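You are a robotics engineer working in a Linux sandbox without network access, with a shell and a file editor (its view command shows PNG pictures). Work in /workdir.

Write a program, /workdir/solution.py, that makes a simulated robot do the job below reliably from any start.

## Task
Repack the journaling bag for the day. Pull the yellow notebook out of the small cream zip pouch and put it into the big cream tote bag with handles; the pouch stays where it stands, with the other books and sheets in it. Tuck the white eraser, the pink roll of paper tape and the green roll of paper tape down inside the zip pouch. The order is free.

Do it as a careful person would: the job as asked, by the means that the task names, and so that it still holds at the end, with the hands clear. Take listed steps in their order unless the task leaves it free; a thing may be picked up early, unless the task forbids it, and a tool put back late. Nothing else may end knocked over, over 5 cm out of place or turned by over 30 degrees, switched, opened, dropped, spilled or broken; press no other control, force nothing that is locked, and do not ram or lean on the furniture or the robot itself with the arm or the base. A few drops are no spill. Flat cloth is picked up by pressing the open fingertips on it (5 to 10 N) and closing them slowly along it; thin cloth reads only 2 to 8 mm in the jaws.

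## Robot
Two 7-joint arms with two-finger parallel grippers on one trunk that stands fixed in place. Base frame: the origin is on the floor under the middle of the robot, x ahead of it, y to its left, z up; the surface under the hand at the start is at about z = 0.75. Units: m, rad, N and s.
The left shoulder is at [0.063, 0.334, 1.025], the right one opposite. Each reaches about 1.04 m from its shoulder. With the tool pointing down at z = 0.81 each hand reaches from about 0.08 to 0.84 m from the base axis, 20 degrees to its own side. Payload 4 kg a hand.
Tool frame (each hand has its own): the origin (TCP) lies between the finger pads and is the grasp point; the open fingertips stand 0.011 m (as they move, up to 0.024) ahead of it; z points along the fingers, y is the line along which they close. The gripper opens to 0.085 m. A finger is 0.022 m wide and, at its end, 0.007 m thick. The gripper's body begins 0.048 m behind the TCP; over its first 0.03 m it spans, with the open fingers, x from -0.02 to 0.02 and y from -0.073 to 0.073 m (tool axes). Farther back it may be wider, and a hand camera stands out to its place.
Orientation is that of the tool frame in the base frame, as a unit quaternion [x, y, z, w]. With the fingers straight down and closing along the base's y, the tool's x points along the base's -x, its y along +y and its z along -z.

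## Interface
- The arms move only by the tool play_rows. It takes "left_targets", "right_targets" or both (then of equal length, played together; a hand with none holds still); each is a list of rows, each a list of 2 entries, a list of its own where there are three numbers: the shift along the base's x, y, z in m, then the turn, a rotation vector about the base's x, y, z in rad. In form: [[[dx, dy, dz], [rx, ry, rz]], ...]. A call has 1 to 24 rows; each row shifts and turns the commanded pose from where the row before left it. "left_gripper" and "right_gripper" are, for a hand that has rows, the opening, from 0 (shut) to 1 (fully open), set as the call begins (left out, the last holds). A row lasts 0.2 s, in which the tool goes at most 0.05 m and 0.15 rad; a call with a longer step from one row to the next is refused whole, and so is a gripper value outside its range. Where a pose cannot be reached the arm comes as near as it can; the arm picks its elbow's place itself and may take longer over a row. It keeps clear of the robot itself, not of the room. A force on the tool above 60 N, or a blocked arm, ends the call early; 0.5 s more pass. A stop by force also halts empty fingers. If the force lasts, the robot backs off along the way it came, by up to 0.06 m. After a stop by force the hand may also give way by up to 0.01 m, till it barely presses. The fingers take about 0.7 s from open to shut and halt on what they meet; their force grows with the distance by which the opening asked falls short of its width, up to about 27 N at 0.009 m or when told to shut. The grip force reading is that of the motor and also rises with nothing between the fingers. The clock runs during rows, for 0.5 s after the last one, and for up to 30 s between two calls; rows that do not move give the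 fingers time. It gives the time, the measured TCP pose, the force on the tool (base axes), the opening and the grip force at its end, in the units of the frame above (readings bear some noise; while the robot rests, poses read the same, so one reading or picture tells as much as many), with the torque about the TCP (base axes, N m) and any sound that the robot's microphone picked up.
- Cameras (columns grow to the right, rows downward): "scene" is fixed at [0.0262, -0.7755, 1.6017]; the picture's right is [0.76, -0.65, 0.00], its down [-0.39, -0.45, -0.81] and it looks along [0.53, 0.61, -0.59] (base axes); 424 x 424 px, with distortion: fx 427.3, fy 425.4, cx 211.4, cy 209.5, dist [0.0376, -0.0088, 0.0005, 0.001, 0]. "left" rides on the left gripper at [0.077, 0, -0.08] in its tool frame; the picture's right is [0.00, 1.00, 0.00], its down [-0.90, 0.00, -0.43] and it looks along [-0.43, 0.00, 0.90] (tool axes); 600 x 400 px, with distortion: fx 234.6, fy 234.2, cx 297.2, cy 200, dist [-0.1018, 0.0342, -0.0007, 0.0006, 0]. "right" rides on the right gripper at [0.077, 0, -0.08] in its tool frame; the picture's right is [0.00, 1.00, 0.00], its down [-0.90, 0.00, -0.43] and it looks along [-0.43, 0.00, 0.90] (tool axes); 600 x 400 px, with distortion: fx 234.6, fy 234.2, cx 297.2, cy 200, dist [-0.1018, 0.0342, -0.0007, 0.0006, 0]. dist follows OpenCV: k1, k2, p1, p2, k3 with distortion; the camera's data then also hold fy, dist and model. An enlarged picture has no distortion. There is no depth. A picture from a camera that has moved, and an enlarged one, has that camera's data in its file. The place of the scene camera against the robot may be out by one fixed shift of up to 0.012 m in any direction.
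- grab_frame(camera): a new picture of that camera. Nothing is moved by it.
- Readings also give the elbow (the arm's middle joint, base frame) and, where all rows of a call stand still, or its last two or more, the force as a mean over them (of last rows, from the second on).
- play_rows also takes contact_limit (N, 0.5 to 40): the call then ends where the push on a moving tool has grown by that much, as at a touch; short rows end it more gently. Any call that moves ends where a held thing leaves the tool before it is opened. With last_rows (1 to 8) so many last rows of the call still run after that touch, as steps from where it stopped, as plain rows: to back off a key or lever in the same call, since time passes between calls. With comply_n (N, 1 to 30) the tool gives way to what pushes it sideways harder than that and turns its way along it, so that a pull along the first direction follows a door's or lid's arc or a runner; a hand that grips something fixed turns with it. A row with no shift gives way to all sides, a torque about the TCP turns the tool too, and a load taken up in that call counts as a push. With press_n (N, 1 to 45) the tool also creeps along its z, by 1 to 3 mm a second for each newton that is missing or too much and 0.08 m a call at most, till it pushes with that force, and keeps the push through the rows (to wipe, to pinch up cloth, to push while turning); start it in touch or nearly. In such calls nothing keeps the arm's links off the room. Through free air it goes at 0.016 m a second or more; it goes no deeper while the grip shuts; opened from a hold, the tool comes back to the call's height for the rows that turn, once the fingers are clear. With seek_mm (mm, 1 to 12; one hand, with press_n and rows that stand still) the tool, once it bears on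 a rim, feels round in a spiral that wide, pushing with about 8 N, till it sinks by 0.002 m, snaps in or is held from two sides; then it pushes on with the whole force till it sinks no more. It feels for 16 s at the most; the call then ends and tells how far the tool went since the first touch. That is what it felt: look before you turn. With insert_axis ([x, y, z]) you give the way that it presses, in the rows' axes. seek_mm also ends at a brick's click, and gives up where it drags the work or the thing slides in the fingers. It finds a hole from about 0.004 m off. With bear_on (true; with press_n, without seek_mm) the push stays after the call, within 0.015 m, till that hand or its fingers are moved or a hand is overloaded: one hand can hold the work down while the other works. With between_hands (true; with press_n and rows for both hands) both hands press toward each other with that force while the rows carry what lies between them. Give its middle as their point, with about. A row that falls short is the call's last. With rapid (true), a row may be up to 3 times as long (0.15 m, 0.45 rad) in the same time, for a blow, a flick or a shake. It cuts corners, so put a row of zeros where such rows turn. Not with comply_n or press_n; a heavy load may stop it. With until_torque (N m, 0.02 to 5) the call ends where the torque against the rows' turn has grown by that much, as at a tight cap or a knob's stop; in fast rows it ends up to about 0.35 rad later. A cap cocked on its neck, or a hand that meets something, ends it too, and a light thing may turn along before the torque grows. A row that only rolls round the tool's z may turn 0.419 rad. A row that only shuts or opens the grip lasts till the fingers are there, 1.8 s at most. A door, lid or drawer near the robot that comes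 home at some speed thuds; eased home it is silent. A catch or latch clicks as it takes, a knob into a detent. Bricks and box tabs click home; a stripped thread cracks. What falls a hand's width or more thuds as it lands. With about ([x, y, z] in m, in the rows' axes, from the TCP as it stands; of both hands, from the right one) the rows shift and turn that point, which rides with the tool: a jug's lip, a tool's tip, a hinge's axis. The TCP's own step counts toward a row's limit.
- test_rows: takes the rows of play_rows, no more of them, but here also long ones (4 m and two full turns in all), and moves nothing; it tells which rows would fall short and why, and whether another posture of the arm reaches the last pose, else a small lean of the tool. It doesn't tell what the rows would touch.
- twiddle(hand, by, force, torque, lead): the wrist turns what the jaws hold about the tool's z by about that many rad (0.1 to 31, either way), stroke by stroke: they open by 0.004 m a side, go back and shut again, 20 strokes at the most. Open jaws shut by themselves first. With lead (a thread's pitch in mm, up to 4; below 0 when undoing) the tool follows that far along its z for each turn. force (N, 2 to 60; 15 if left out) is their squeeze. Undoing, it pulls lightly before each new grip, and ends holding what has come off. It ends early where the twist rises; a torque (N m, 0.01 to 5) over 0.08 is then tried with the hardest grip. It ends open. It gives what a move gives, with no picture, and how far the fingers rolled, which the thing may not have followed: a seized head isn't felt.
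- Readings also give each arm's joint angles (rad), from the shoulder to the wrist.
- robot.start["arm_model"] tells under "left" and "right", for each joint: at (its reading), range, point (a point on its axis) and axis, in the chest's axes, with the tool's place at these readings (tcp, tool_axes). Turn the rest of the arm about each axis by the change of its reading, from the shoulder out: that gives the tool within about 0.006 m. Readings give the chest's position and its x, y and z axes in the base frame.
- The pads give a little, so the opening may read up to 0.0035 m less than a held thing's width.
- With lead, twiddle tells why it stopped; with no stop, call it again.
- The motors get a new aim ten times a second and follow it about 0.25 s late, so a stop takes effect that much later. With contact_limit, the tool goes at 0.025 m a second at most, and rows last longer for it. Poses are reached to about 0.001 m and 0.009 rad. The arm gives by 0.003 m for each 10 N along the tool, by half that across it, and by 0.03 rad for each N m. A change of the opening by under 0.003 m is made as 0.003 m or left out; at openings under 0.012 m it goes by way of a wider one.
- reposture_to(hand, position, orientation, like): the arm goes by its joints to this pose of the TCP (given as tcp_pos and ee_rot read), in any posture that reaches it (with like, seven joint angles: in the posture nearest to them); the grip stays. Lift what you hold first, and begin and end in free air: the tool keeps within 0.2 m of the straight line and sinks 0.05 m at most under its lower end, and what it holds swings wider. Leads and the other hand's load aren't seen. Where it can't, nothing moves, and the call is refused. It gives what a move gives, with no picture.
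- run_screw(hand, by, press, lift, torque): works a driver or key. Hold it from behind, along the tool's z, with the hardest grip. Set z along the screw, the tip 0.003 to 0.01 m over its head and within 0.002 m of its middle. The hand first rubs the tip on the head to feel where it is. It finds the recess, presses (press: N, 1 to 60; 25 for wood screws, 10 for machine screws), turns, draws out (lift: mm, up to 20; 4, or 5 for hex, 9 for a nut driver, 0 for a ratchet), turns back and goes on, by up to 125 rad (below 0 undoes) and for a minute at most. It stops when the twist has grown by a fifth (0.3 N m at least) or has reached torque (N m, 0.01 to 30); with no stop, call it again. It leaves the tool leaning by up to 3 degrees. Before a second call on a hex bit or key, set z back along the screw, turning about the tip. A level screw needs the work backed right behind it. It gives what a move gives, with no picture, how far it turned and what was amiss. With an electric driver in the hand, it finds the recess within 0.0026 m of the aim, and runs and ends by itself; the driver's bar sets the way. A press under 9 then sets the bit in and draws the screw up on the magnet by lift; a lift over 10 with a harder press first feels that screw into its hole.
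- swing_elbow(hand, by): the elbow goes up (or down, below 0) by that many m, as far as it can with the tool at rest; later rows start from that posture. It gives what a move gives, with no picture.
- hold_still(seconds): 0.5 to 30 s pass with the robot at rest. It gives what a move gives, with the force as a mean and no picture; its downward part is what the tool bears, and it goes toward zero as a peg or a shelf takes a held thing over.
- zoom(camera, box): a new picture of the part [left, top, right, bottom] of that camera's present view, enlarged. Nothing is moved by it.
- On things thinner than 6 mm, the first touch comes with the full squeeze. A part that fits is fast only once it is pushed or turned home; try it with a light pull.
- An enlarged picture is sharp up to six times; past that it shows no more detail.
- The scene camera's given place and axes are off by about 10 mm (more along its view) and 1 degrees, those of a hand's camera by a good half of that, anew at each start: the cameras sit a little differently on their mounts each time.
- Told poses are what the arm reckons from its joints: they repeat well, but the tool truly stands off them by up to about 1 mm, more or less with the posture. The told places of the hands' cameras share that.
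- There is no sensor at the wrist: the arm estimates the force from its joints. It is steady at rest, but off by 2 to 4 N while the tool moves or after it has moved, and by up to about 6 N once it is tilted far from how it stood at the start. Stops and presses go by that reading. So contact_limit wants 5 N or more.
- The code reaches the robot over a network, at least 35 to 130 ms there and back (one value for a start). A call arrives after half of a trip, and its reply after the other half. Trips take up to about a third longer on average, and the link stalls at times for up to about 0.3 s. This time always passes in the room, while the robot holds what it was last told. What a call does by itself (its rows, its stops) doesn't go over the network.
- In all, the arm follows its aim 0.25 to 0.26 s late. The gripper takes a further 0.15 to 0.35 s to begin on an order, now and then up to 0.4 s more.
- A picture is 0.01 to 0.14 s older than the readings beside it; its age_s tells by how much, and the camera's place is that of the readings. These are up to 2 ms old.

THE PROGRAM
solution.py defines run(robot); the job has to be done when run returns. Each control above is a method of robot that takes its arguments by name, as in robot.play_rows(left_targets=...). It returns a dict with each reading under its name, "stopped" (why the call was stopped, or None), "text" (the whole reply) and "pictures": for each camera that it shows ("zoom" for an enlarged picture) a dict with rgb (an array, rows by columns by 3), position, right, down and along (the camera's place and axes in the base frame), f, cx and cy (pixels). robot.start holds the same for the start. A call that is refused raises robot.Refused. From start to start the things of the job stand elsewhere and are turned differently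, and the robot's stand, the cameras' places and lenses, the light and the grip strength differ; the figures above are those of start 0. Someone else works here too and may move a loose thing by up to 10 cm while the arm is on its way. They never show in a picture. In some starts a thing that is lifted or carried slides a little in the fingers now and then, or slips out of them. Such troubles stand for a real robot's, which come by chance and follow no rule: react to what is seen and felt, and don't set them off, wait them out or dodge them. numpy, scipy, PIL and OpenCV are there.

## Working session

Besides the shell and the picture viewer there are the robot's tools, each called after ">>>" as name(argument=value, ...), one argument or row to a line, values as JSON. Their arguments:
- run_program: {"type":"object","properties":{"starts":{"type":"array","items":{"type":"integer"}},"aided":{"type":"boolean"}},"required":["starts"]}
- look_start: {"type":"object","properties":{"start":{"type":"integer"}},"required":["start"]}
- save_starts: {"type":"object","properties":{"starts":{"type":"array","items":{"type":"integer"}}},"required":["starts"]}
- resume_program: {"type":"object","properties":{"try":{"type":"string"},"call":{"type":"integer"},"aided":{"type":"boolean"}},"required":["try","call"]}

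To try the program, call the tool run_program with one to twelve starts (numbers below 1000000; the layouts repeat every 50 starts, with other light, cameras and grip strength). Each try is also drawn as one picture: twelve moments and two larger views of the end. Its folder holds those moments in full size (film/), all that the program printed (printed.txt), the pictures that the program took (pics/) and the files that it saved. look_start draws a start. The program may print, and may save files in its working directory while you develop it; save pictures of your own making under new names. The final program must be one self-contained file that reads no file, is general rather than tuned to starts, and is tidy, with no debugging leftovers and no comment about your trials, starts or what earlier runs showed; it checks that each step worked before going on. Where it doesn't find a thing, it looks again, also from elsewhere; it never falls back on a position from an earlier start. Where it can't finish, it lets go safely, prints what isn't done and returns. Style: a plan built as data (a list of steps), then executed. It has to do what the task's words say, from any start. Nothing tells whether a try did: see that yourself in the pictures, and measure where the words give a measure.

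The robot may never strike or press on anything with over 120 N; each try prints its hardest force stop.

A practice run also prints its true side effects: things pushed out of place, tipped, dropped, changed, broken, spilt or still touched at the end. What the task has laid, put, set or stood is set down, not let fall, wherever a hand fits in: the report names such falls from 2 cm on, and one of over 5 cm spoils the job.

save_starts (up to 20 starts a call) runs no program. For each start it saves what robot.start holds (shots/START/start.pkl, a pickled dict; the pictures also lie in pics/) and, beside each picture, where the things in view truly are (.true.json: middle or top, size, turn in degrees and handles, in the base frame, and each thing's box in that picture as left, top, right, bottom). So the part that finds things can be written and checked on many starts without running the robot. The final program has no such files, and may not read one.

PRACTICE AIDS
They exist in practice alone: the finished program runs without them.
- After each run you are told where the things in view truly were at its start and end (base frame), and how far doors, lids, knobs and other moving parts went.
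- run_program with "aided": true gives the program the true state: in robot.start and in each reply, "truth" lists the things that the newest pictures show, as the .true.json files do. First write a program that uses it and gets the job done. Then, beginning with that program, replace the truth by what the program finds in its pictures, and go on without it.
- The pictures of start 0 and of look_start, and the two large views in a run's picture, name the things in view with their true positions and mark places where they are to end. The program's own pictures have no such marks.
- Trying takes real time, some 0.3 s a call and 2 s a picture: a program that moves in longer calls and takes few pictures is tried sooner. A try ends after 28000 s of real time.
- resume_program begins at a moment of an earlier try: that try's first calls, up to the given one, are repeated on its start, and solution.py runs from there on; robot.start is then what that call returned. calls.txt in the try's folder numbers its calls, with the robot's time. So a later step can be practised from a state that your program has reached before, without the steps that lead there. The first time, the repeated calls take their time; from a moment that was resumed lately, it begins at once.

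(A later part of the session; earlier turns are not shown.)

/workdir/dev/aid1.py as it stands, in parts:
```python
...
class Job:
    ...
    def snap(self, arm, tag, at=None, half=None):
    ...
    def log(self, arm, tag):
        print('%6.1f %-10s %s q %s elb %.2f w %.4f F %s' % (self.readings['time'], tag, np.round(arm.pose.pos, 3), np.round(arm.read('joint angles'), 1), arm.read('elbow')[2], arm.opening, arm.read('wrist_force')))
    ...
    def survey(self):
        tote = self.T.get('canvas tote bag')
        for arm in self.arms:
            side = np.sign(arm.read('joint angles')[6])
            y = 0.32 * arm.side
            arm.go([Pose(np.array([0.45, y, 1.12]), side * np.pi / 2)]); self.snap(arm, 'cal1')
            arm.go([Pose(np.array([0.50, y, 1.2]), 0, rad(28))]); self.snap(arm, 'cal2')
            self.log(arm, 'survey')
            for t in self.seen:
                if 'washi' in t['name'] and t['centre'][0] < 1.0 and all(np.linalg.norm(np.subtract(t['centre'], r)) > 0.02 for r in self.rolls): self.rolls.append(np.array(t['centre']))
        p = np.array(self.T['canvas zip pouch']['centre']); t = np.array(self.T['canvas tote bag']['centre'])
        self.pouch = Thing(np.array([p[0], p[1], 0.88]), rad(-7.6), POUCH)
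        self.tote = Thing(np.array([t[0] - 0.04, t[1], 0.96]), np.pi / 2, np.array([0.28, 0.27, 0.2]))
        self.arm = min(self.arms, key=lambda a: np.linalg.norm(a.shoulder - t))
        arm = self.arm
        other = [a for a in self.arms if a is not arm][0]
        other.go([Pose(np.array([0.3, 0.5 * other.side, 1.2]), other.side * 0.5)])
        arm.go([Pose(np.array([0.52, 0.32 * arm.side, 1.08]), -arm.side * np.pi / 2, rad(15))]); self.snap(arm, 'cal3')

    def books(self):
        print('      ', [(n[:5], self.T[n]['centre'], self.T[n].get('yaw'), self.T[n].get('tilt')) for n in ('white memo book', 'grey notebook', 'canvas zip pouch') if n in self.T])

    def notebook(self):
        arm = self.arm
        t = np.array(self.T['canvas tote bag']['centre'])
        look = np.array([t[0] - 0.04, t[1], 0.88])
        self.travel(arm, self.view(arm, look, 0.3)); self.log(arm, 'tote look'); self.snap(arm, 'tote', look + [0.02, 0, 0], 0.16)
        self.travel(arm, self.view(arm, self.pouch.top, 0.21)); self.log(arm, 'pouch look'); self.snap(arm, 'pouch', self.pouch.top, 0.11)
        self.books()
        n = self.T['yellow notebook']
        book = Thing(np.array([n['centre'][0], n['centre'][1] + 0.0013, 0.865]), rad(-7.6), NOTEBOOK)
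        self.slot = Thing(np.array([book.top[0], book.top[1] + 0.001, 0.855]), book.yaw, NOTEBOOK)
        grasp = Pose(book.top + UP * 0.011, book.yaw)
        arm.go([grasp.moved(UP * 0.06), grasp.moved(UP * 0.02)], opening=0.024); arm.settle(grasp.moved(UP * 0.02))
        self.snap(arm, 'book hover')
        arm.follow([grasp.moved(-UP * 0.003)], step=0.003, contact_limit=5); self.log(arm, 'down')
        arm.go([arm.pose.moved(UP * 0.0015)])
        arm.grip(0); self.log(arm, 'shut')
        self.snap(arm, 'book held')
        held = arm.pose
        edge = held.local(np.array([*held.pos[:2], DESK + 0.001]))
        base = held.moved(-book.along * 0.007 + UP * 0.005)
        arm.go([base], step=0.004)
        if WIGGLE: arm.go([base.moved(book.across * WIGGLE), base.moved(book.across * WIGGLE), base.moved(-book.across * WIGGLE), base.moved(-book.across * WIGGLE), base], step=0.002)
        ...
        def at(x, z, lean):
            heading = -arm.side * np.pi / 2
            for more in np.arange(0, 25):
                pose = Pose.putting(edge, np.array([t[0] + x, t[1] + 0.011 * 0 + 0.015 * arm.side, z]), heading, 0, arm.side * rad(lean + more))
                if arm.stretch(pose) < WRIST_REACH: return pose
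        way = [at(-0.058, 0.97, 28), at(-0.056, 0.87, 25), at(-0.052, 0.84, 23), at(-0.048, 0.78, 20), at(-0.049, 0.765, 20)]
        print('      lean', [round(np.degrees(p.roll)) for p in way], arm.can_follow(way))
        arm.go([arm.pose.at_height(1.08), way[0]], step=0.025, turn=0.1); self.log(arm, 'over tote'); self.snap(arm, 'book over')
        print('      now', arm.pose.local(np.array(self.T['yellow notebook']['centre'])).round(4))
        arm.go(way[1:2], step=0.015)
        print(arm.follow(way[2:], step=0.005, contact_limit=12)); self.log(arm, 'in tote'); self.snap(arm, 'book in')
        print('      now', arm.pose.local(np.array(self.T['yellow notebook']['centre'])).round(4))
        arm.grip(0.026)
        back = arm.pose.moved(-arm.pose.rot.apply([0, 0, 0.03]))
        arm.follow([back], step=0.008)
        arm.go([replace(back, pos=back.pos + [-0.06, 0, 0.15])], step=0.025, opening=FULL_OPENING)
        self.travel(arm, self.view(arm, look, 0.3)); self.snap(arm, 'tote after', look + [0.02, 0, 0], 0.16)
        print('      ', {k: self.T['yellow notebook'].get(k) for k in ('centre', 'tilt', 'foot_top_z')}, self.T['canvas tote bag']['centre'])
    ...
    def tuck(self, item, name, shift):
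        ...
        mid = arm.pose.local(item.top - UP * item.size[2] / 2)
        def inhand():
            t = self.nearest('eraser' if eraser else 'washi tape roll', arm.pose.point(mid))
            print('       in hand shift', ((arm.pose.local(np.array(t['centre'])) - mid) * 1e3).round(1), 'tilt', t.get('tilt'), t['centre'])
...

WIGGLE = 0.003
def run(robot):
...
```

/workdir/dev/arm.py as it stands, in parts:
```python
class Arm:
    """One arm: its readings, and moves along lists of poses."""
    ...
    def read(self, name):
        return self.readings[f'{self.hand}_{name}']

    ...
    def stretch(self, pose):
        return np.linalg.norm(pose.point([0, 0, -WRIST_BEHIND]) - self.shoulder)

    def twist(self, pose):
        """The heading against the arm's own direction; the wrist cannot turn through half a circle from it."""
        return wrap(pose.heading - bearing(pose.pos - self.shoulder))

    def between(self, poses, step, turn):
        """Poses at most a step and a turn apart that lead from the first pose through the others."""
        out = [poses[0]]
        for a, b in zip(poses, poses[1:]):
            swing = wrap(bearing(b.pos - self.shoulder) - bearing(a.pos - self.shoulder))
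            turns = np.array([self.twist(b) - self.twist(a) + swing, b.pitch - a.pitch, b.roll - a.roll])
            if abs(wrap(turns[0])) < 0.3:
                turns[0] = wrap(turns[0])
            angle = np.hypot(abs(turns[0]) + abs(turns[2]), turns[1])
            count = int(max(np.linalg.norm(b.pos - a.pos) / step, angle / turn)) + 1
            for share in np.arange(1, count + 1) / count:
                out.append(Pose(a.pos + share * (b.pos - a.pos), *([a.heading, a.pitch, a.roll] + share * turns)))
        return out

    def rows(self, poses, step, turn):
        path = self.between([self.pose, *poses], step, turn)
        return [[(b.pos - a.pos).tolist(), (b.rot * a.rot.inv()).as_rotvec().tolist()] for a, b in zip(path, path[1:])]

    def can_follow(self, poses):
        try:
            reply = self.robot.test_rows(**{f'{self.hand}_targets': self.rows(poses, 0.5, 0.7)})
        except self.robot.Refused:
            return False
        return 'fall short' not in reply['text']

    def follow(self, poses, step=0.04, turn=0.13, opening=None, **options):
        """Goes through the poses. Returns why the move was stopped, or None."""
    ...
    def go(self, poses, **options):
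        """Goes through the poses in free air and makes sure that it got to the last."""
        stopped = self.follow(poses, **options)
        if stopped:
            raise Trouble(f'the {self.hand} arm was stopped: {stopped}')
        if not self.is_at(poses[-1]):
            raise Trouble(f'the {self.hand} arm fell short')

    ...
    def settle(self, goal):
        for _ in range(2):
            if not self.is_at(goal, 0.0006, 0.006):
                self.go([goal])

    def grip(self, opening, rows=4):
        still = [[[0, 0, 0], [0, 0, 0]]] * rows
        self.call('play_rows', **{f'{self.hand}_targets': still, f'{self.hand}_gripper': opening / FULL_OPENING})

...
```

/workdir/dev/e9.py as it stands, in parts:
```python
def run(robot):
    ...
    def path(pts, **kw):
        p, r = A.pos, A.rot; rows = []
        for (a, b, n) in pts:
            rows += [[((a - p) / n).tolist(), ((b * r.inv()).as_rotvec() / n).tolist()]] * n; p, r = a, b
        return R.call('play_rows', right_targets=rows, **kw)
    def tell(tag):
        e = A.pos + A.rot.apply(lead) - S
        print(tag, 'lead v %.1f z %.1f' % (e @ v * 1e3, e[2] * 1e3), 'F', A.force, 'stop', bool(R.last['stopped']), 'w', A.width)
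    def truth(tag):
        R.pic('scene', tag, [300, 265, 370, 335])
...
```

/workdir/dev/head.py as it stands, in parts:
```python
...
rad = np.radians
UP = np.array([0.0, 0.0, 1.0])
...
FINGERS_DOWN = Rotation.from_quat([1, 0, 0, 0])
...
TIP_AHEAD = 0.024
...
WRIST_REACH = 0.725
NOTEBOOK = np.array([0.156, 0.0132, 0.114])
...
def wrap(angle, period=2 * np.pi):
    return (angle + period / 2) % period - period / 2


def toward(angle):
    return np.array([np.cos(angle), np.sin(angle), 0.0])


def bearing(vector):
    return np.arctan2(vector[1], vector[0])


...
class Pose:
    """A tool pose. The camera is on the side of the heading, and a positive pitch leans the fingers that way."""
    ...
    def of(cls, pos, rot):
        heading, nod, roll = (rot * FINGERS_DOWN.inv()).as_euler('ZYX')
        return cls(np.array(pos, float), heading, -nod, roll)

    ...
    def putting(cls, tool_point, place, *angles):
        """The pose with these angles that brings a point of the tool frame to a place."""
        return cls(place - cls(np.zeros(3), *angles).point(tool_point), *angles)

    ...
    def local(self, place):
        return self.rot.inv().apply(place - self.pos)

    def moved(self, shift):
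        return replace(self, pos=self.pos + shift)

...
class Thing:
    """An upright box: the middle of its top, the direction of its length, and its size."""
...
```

>>> run_program(
  starts=[0,11],
  aided=true,
)

```text
start 0: the program ran to its end; ended at 49 s after 33 calls; force stops 0; side effects: yellow notebook is still touched; yellow notebook cover is still touched; picture: runs/017_start0/film.png
truly, at the start (base frame, m): yellow notebook middle [0.677, -0.456, 0.808], turned 82.0 degrees; canvas tote bag middle [0.968, -0.276, 0.834]; eraser middle [0.296, -0.218, 0.756], turned -161.0 degrees; canvas zip pouch middle [0.671, -0.455, 0.808]; washi tape roll middle [0.48, -0.378, 0.757], turned 70.0 degrees; washi tape roll middle [0.452, -0.069, 0.757], turned -22.0 degrees
truly, at the end (base frame, m): yellow notebook middle [0.715, -0.423, 1.008], turned 109.0 degrees; canvas tote bag middle [0.968, -0.276, 0.834]; eraser middle [0.296, -0.218, 0.756], turned -161.0 degrees; canvas zip pouch middle [0.671, -0.455, 0.808]; washi tape roll middle [0.48, -0.378, 0.757], turned 70.0 degrees; washi tape roll middle [0.452, -0.069, 0.757], turned -22.0 degrees; yellow notebook cover middle [0.713, -0.417, 1.007], turned to -0.0 degrees (shut 0.0, open 180.0); pouch zip slider middle [0.764, -0.465, 0.875], turned 168.0 degrees; zip pull middle [0.76, -0.476, 0.869], turned to 25.0 degrees (shut 0.0, open 25.0); key ring middle [0.76, -0.487, 0.854], turned to -28.9 degrees (shut 0.0, open 120.0); lobster clasp middle [0.76, -0.494, 0.832], turned to -18.3 degrees (shut 0.0, open 110.0); white memo book cover middle [0.68, -0.434, 0.804], turned to -0.0 degrees (shut 0.0, open 180.0); white memo book middle [0.679, -0.44, 0.803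], turned -98.0 degrees; swivel eye middle [0.758, -0.498, 0.815], turned to 34.3 degrees (shut 0.0, open 175.0); black sticker album cover middle [0.679, -0.428, 0.8], turned to -0.0 degrees (shut 0.0, open 180.0); black sticker album middle [0.679, -0.431, 0.799], turned -97.0 degrees
truly, parts that move: white memo book cover turns from 0 (shut) to 180 (open) degrees: -0 at the start, -0 to -0 on the way, -0 at the end; yellow notebook cover turns from 0 (shut) to 180 (open) degrees: 0 at the start, 0 to 0 on the way, -0 at the end; grey notebook cover turns from 0 (shut) to 180 (open) degrees: -0 at the start, -0 to -0 on the way, 0 at the end; zip pull turns from 0 (shut) to 25 (open) degrees: -5.7 at the start, -5.7 to 25 on the way, 25 at the end; lobster clasp turns from 0 (shut) to 110 (open) degrees: -1.8 at the start, -18.4 to -1.8 on the way, -18.3 at the end; black sticker album cover turns from 0 (shut) to 180 (open) degrees: -0 at the start, -0 to -0 on the way, -0 at the end; key ring turns from 0 (shut) to 120 (open) degrees: -2.6 at the start, -29 to -0.2 on the way, -28.9 at the end; flowered planner strap turns from 0 (shut) to 90 (open) degrees: -0 at the start, -0 to -0 on the way, -0 at the end
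  11.9 survey     [0.499 0.32  1.2  ] q [ 0.7 -0.1  0.6  1.5  0.1  1.2 -0.1] elb 1.45 w 0.0852 F [-1.2, -2.0, -1.2]
  18.4 survey     [ 0.499 -0.319  1.201] q [-0.4 -0.  -0.4  1.5 -0.   1.2  0. ] elb 1.45 w 0.0852 F [0.3, -0.8, -1.3]
  27.3 tote look  [ 0.93  -0.275  1.069] q [ 0.1  0.9  0.   0.6 -0.   0.8  0. ] elb 1.27 w 0.0852 F [-0.3, -0.9, -1.1]
  30.3 pouch look [ 0.635 -0.449  0.985] q [-0.2  0.4  0.1  1.6 -0.1  0.7  0.1] elb 1.41 w 0.0852 F [0.9, -0.4, -0.1]
       [('white', [0.679, -0.439, 0.803], -89.0, 90), ('grey ', [0.67, -0.47, 0.802], 83.0, 91), ('canva', [0.671, -0.455, 0.808], None, None)]
  35.7 down       [ 0.677 -0.455  0.878] q [-0.2  0.9  0.1  1.  -0.1  1.2  0.1] elb 1.29 w 0.0244 F [0.2, 0.5, 1.8]
  38.4 shut       [ 0.677 -0.455  0.88 ] q [-0.2  0.9  0.1  1.  -0.1  1.3  0.1] elb 1.29 w 0.0132 F [-0.2, -0.4, 0.4]
  45.1 lifted     [ 0.67  -0.454  1.044] q [-0.2  0.8  0.1  0.6 -0.1  1.7  0.1] elb 1.31 w 0.0136 F [0.5, -1.5, -0.8]
       [('white', [0.679, -0.44, 0.803], -94.0, 90), ('grey ', [0.67, -0.47, 0.802], 82.0, 90), ('canva', [0.671, -0.455, 0.808], None, None)]
      edge [ 0.00020552 -0.00078613  0.12849743] now [0.0003 0.001  0.0718]
      lean [-29, -25, -23, -21, -21] True
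TROUBLE the right arm fell short ['right hand out of reach, approached as far as the arm can: row 8 (row 8: joint 4, 6 at its end (1 is at the shoulder); short by 0.007 m and 0.035 rad)']
  49.0 trouble    [ 0.711 -0.414  1.079] q [-0.1  1.   0.4  0.  -0.2  2.   0.4] elb 1.24 w 0.0136 F [-0.6, -1.4, -1.0]

start 11: the program ran to its end; ended at 32 s after 19 calls; force stops 0; side effects: none; picture: runs/017_start11/film.png
truly, at the start (base frame, m): yellow notebook middle [0.727, -0.156, 0.808], turned 82.0 degrees; canvas tote bag middle [1.018, 0.024, 0.834]; eraser middle [0.578, -0.08, 0.756], turned 128.0 degrees; canvas zip pouch middle [0.721, -0.155, 0.808]; washi tape roll middle [0.632, 0.154, 0.757], turned -39.0 degrees; washi tape roll middle [0.708, 0.183, 0.757], turned 134.0 degrees
truly, at the end (base frame, m): yellow notebook middle [0.727, -0.156, 0.808], turned 82.0 degrees; canvas tote bag middle [1.018, 0.024, 0.834]; eraser middle [0.578, -0.08, 0.756], turned 128.0 degrees; canvas zip pouch middle [0.721, -0.155, 0.808]; washi tape roll middle [0.632, 0.154, 0.757], turned -39.0 degrees; washi tape roll middle [0.708, 0.183, 0.757], turned 134.0 degrees; zip pull middle [0.809, -0.178, 0.877], turned to -5.7 degrees (shut 0.0, open 25.0); pouch zip slider middle [0.813, -0.165, 0.875], turned 169.0 degrees; key ring middle [0.807, -0.192, 0.868], turned to -2.6 degrees (shut 0.0, open 120.0); yellow notebook cover middle [0.728, -0.149, 0.807], turned to 0.0 degrees (shut 0.0, open 180.0); sticker sheet middle [0.713, -0.179, 0.807], its own corners [[0.655, -0.173, 0.751], [0.77, -0.189, 0.751], [0.77, -0.185, 0.862], [0.656, -0.17, 0.862]], 10% lying open; white memo book cover middle [0.73, -0.133, 0.804], turned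 to -0.0 degrees (shut 0.0, open 180.0); kraft card middle [0.716, -0.182, 0.807], its own corners [[0.671, -0.177, 0.751], [0.761, -0.189, 0.751], [0.761, -0.185, 0.863], [0.672, -0.173, 0.863]], 11% lying open; white memo book middle [0.729, -0.14, 0.803], turned -89.0 degrees; sticker sheet middle [0.713, -0.178, 0.805], its own corners [[0.652, -0.171, 0.751], [0.773, -0.187, 0.751], [0.773, -0.185, 0.859], [0.653, -0.169, 0.859]], 10% lying open; grey notebook cover middle [0.721, -0.162, 0.803], turned to -0.0 degrees (shut 0.0, open 180.0)
truly, parts that move: pink sticker book cover turns from 0 (shut) to 180 (open) degrees: -0 at the start, -0 to -0 on the way, -0 at the end; flowered planner strap turns from 0 (shut) to 90 (open) degrees: -0 at the start, -0 to -0 on the way, -0 at the end; flowered planner cover turns from 0 (shut) to 180 (open) degrees: 0 at the start, 0 to 0 on the way, 0 at the end; black journal cover turns from 0 (shut) to 180 (open) degrees: 1 at the start, 1 to 1 on the way, 1 at the end; zip pull turns from 0 (shut) to 25 (open) degrees: -5.7 at the start, -5.7 to -5.7 on the way, -5.7 at the end; key ring turns from 0 (shut) to 120 (open) degrees: -2.6 at the start, -2.6 to -2.6 on the way, -2.6 at the end; lobster clasp turns from 0 (shut) to 110 (open) degrees: -1.8 at the start, -1.8 to -1.8 on the way, -1.8 at the end; white memo book cover turns from 0 (shut) to 180 (open) degrees: -0 at the start, -0 to -0 on the way, -0 at the end
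  12.1 survey     [0.501 0.32  1.2  ] q [-0.1 -0.  -0.1  1.5  0.   1.2 -0. ] elb 1.44 w 0.0851 F [-0.1, -0.3, 1.0]
  18.6 survey     [ 0.499 -0.32   1.2  ] q [-0.5 -0.  -0.5  1.5 -0.   1.2 -0. ] elb 1.44 w 0.0851 F [0.4, -0.2, -1.7]
  27.6 tote look  [0.959 0.03  1.076] q [ 0.4  1.   0.3  0.7 -0.5  0.3  0.3] elb 1.25 w 0.0851 F [-0.4, -1.9, 0.4]
  30.5 pouch look [ 0.692 -0.134  0.986] q [ 0.7  0.9  0.4  0.7 -0.3  1.1  0.1] elb 1.28 w 0.0851 F [0.8, 1.0, 0.9]
       [('white', [0.729, -0.14, 0.803], -89.0, 90), ('canva', [0.721, -0.155, 0.808], None, None)]
TROUBLE the left arm fell short ['left hand out of reach, approached as far as the arm can: row 2 (row 2: joint 4 at its end (1 is at the shoulder); short by 0.005 m and 0.052 rad)']
  32.1 trouble    [ 0.701 -0.139  0.972] q [ 0.7  1.2  0.5  0.  -0.4  1.6 -0.1] elb 1.17 w 0.0237 F [1.4, -0.3, 0.3]
```

```bash
cd /workdir; python3 - <<'EOF'
import re
s=open('dev/arm.py').read()
a=s.index('    def between(self'); b=s.index('    def rows(self')
s=s[:a]+'''    def eased(self, pose):
        """The pose, with the wrist leaned toward the shoulder if it is out of reach as it stands."""
        axis = np.cross(pose.rot.apply([0, 0, -1]), self.shoulder - pose.pos)
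        nudge = Rotation.from_rotvec(axis / np.linalg.norm(axis) * rad(1))
        for _ in range(60):
            if self.stretch(pose) <= WRIST_REACH:
                break
            pose = Pose.of(pose.pos, nudge * pose.rot)
        return pose

    def between(self, poses, step, turn):
        """Poses about a step or a turn apart that lead from the first pose through the others."""
        out = [poses[0]]
        for a, b in zip(poses, poses[1:]):
            swing = wrap(bearing(b.pos - self.shoulder) - bearing(a.pos - self.shoulder))
            turns = np.array([self.twist(b) - self.twist(a) + swing, b.pitch - a.pitch, b.roll - a.roll])
            if abs(wrap(turns[0])) < 0.3:
                turns[0] = wrap(turns[0])
            angle = np.hypot(abs(turns[0]) + abs(turns[2]), turns[1])
            count = int(max(np.linalg.norm(b.pos - a.pos) / step, angle / turn)) + 1
            for share in np.arange(1, count) / count:
                angles = np.add([a.heading, a.pitch, a.roll], share * turns)
                out.append(self.eased(Pose(a.pos + share * (b.pos - a.pos), *angles)))
            out.append(b)
        return out

'''+s[b:]
s=s.replace('''        path = self.between([self.pose, *poses], step, turn)
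        return [[(b.pos - a.pos).tolist(), (b.rot * a.rot.inv()).as_rotvec().tolist()] for a, b in zip(path, path[1:])]
''','''        rows = []
        path = self.between([self.pose, *poses], step, turn)
        for a, b in zip(path, path[1:]):
            shift, rotation = b.pos - a.pos, (b.rot * a.rot.inv()).as_rotvec()
            parts = int(np.linalg.norm(rotation) / (turn * 1.14)) + 1
            rows += [[(shift / parts).tolist(), (rotation / parts).tolist()]] * parts
        return rows
''')
open('dev/arm.py','w').write(s)

s=open('dev/aid1.py').read()
s=s.replace("        self.arm = min(self.arms, key=lambda a: np.linalg.norm(a.shoulder - t))\n", """        n = self.T['yellow notebook']
        self.book = Thing(np.array([n['centre'][0], n['centre'][1] + 0.0013, 0.865]), rad(-7.6), NOTEBOOK)
        self.gap = Thing(np.array([t[0] - 0.049, t[1], 0.86]), np.pi / 2, NOTEBOOK)
        ways = [w for a in self.arms for th in rad(np.arange(0, 40, 5)) for w in [self.book_way(a, th)] if w]
        self.way = min(ways, key=lambda w: w[0]); self.arm = self.way[1]
        print('      way', self.arm.hand, 'theta', np.degrees(self.way[2].pitch).round(), 'lean', np.degrees(self.way[5]).round())
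""")
s=s.replace("    def books(self):", """    def book_way(self, arm, pitch):
        book, gap = self.book, self.gap
        grasp = Pose.putting([-0.011, 0, TIP_AHEAD], book.top - UP * 0.0085 - book.along * (0.011 - 0.008 * min(1, pitch / rad(15))), book.yaw, pitch)
        edge = grasp.local(book.top - UP * book.size[2])
        out = grasp.moved(UP * 0.142 - book.along * 0.007)
        if arm.stretch(out) > WRIST_REACH: return None
        heading = gap.yaw if arm.side < 0 else gap.yaw - np.pi
        inward = toward(gap.yaw - np.pi / 2)
        way, leans = [], []
        for x, z, lean in [(-0.012, 0.965, 28), (-0.007, 0.87, 25), (-0.003, 0.84, 23), (0.001, 0.78, 20), (0, 0.765, 20)]:
            place = gap.top + inward * x - toward(heading) * 0.008 + UP * (z - gap.top[2])
            for lean in rad(np.arange(lean, 50)):
                rot = Rotation.from_euler('ZXY', [heading, arm.side * lean, -pitch]) * FINGERS_DOWN
                pose = Pose.of(place - rot.apply(edge), rot)
                if arm.stretch(pose) < WRIST_REACH: break
            else: return None
            way.append(pose); leans.append(lean)
        cost = (pitch / rad(20)) ** 2 + (max(0, leans[-1] - rad(20)) / rad(7)) ** 2
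        return cost, arm, grasp, out, way, leans, edge

    def books(self):""")
a=s.index("        n = self.T['yellow notebook']\n        book = Thing"); b=s.index("        arm.go(way[1:2], step=0.015)")
s=s[:a]+"""        book = self.book
        _, _, grasp, out, way, leans, edge = self.way
        self.slot = Thing(np.array([book.top[0], book.top[1] + 0.001, 0.855]), book.yaw, NOTEBOOK)
        arm.go([grasp.moved(UP * 0.06), grasp.moved(UP * 0.02)], opening=0.024); arm.settle(grasp.moved(UP * 0.02))
        self.snap(arm, 'book hover')
        arm.follow([grasp.moved(-UP * 0.006)], step=0.003, contact_limit=5); self.log(arm, 'down'); print('      dz', (arm.pose.pos - grasp.pos).round(4))
        arm.go([arm.pose.moved(UP * 0.001)])
        arm.grip(0); self.log(arm, 'shut')
        self.snap(arm, 'book held')
        held = arm.pose
        mid = held.local(np.array(self.T['yellow notebook']['centre']))
        def inhand(): print('      shift', ((arm.pose.local(np.array(self.T['yellow notebook']['centre'])) - mid) * 1e3).round(1))
        base = held.moved(-book.along * 0.007 + UP * 0.005)
        arm.go([base], step=0.004)
        if WIGGLE: arm.go([base.moved(book.across * WIGGLE), base.moved(book.across * WIGGLE), base.moved(-book.across * WIGGLE), base.moved(-book.across * WIGGLE), base], step=0.002)
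        arm.go([base.moved(UP * 0.04)], step=0.01)
        arm.go([out], step=0.025); self.log(arm, 'lifted'); self.snap(arm, 'book lifted'); self.books(); inhand()
        up = arm.eased(out.moved(UP * 0.07 - book.along * 0.03))
        print('      can', arm.can_follow([up] + way))
        arm.go([up, way[0]], step=0.025, turn=0.1); self.log(arm, 'over tote'); self.snap(arm, 'book over'); inhand()
"""+s[b:]
s=s.replace("""        print('      now', arm.pose.local(np.array(self.T['yellow notebook']['centre'])).round(4))
""","        inhand()\n")
s=s.replace("WIGGLE = 0.003","WIGGLE = 0.005")
open('dev/aid1.py','w').write(s)
EOF
cat dev/head.py dev/arm.py dev/aid1.py > solution.py; cat > dev/t5.py <<'EOF'
import sys; sys.path.insert(0,'/workdir')
from solution import *
class F: start={'chest position':[0,0,1.0248]}
for px,py in [(0.671,y) for y in np.arange(-0.455,0.25,0.05)]+[(0.721,-0.005),(0.721,-0.155)]:
    J=Job.__new__(Job); J.arms=[Arm(F,h,{}) for h in ('left','right')]
    J.book=Thing(np.array([px+0.006,py,0.865]),rad(-7.6),NOTEBOOK); J.gap=Thing(np.array([px+0.297-0.049,py+0.179,0.86]),np.pi/2,NOTEBOOK)
    ways=[w for a in J.arms for th in rad(np.arange(0,40,5)) for w in [J.book_way(a,th)] if w]
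    w=min(ways,key=lambda w:w[0]); print(px,round(py,3),w[1].hand,np.degrees(w[2].pitch).round(),np.degrees(w[5]).round())
EOF
python3 dev/t5.py
```

```text
0.671 -0.455 right 0.0 [28. 25. 23. 21. 21.]
0.671 -0.405 right 0.0 [29. 25. 24. 22. 21.]
0.671 -0.355 right 5.0 [29. 25. 24. 22. 22.]
0.671 -0.305 right 5.0 [31. 26. 25. 24. 23.]
0.671 -0.255 right 5.0 [32. 28. 27. 26. 25.]
0.671 -0.205 right 10.0 [34. 29. 28. 27. 26.]
0.671 -0.155 right 15.0 [35. 31. 30. 28. 28.]
0.671 -0.105 left 20.0 [30. 26. 25. 23. 23.]
0.671 -0.055 left 15.0 [29. 25. 24. 23. 22.]
0.671 -0.005 left 10.0 [29. 25. 24. 22. 21.]
0.671 0.045 left 5.0 [28. 25. 23. 22. 21.]
0.671 0.095 left 0.0 [28. 25. 23. 21. 21.]
0.671 0.145 left 0.0 [28. 25. 23. 21. 21.]
0.671 0.195 left 0.0 [28. 25. 23. 21. 21.]
0.671 0.245 left 0.0 [29. 25. 24. 22. 21.]
0.721 -0.005 left 20.0 [34. 30. 30. 28. 28.]
0.721 -0.155 right 20.0 [40. 36. 35. 34. 34.]
```

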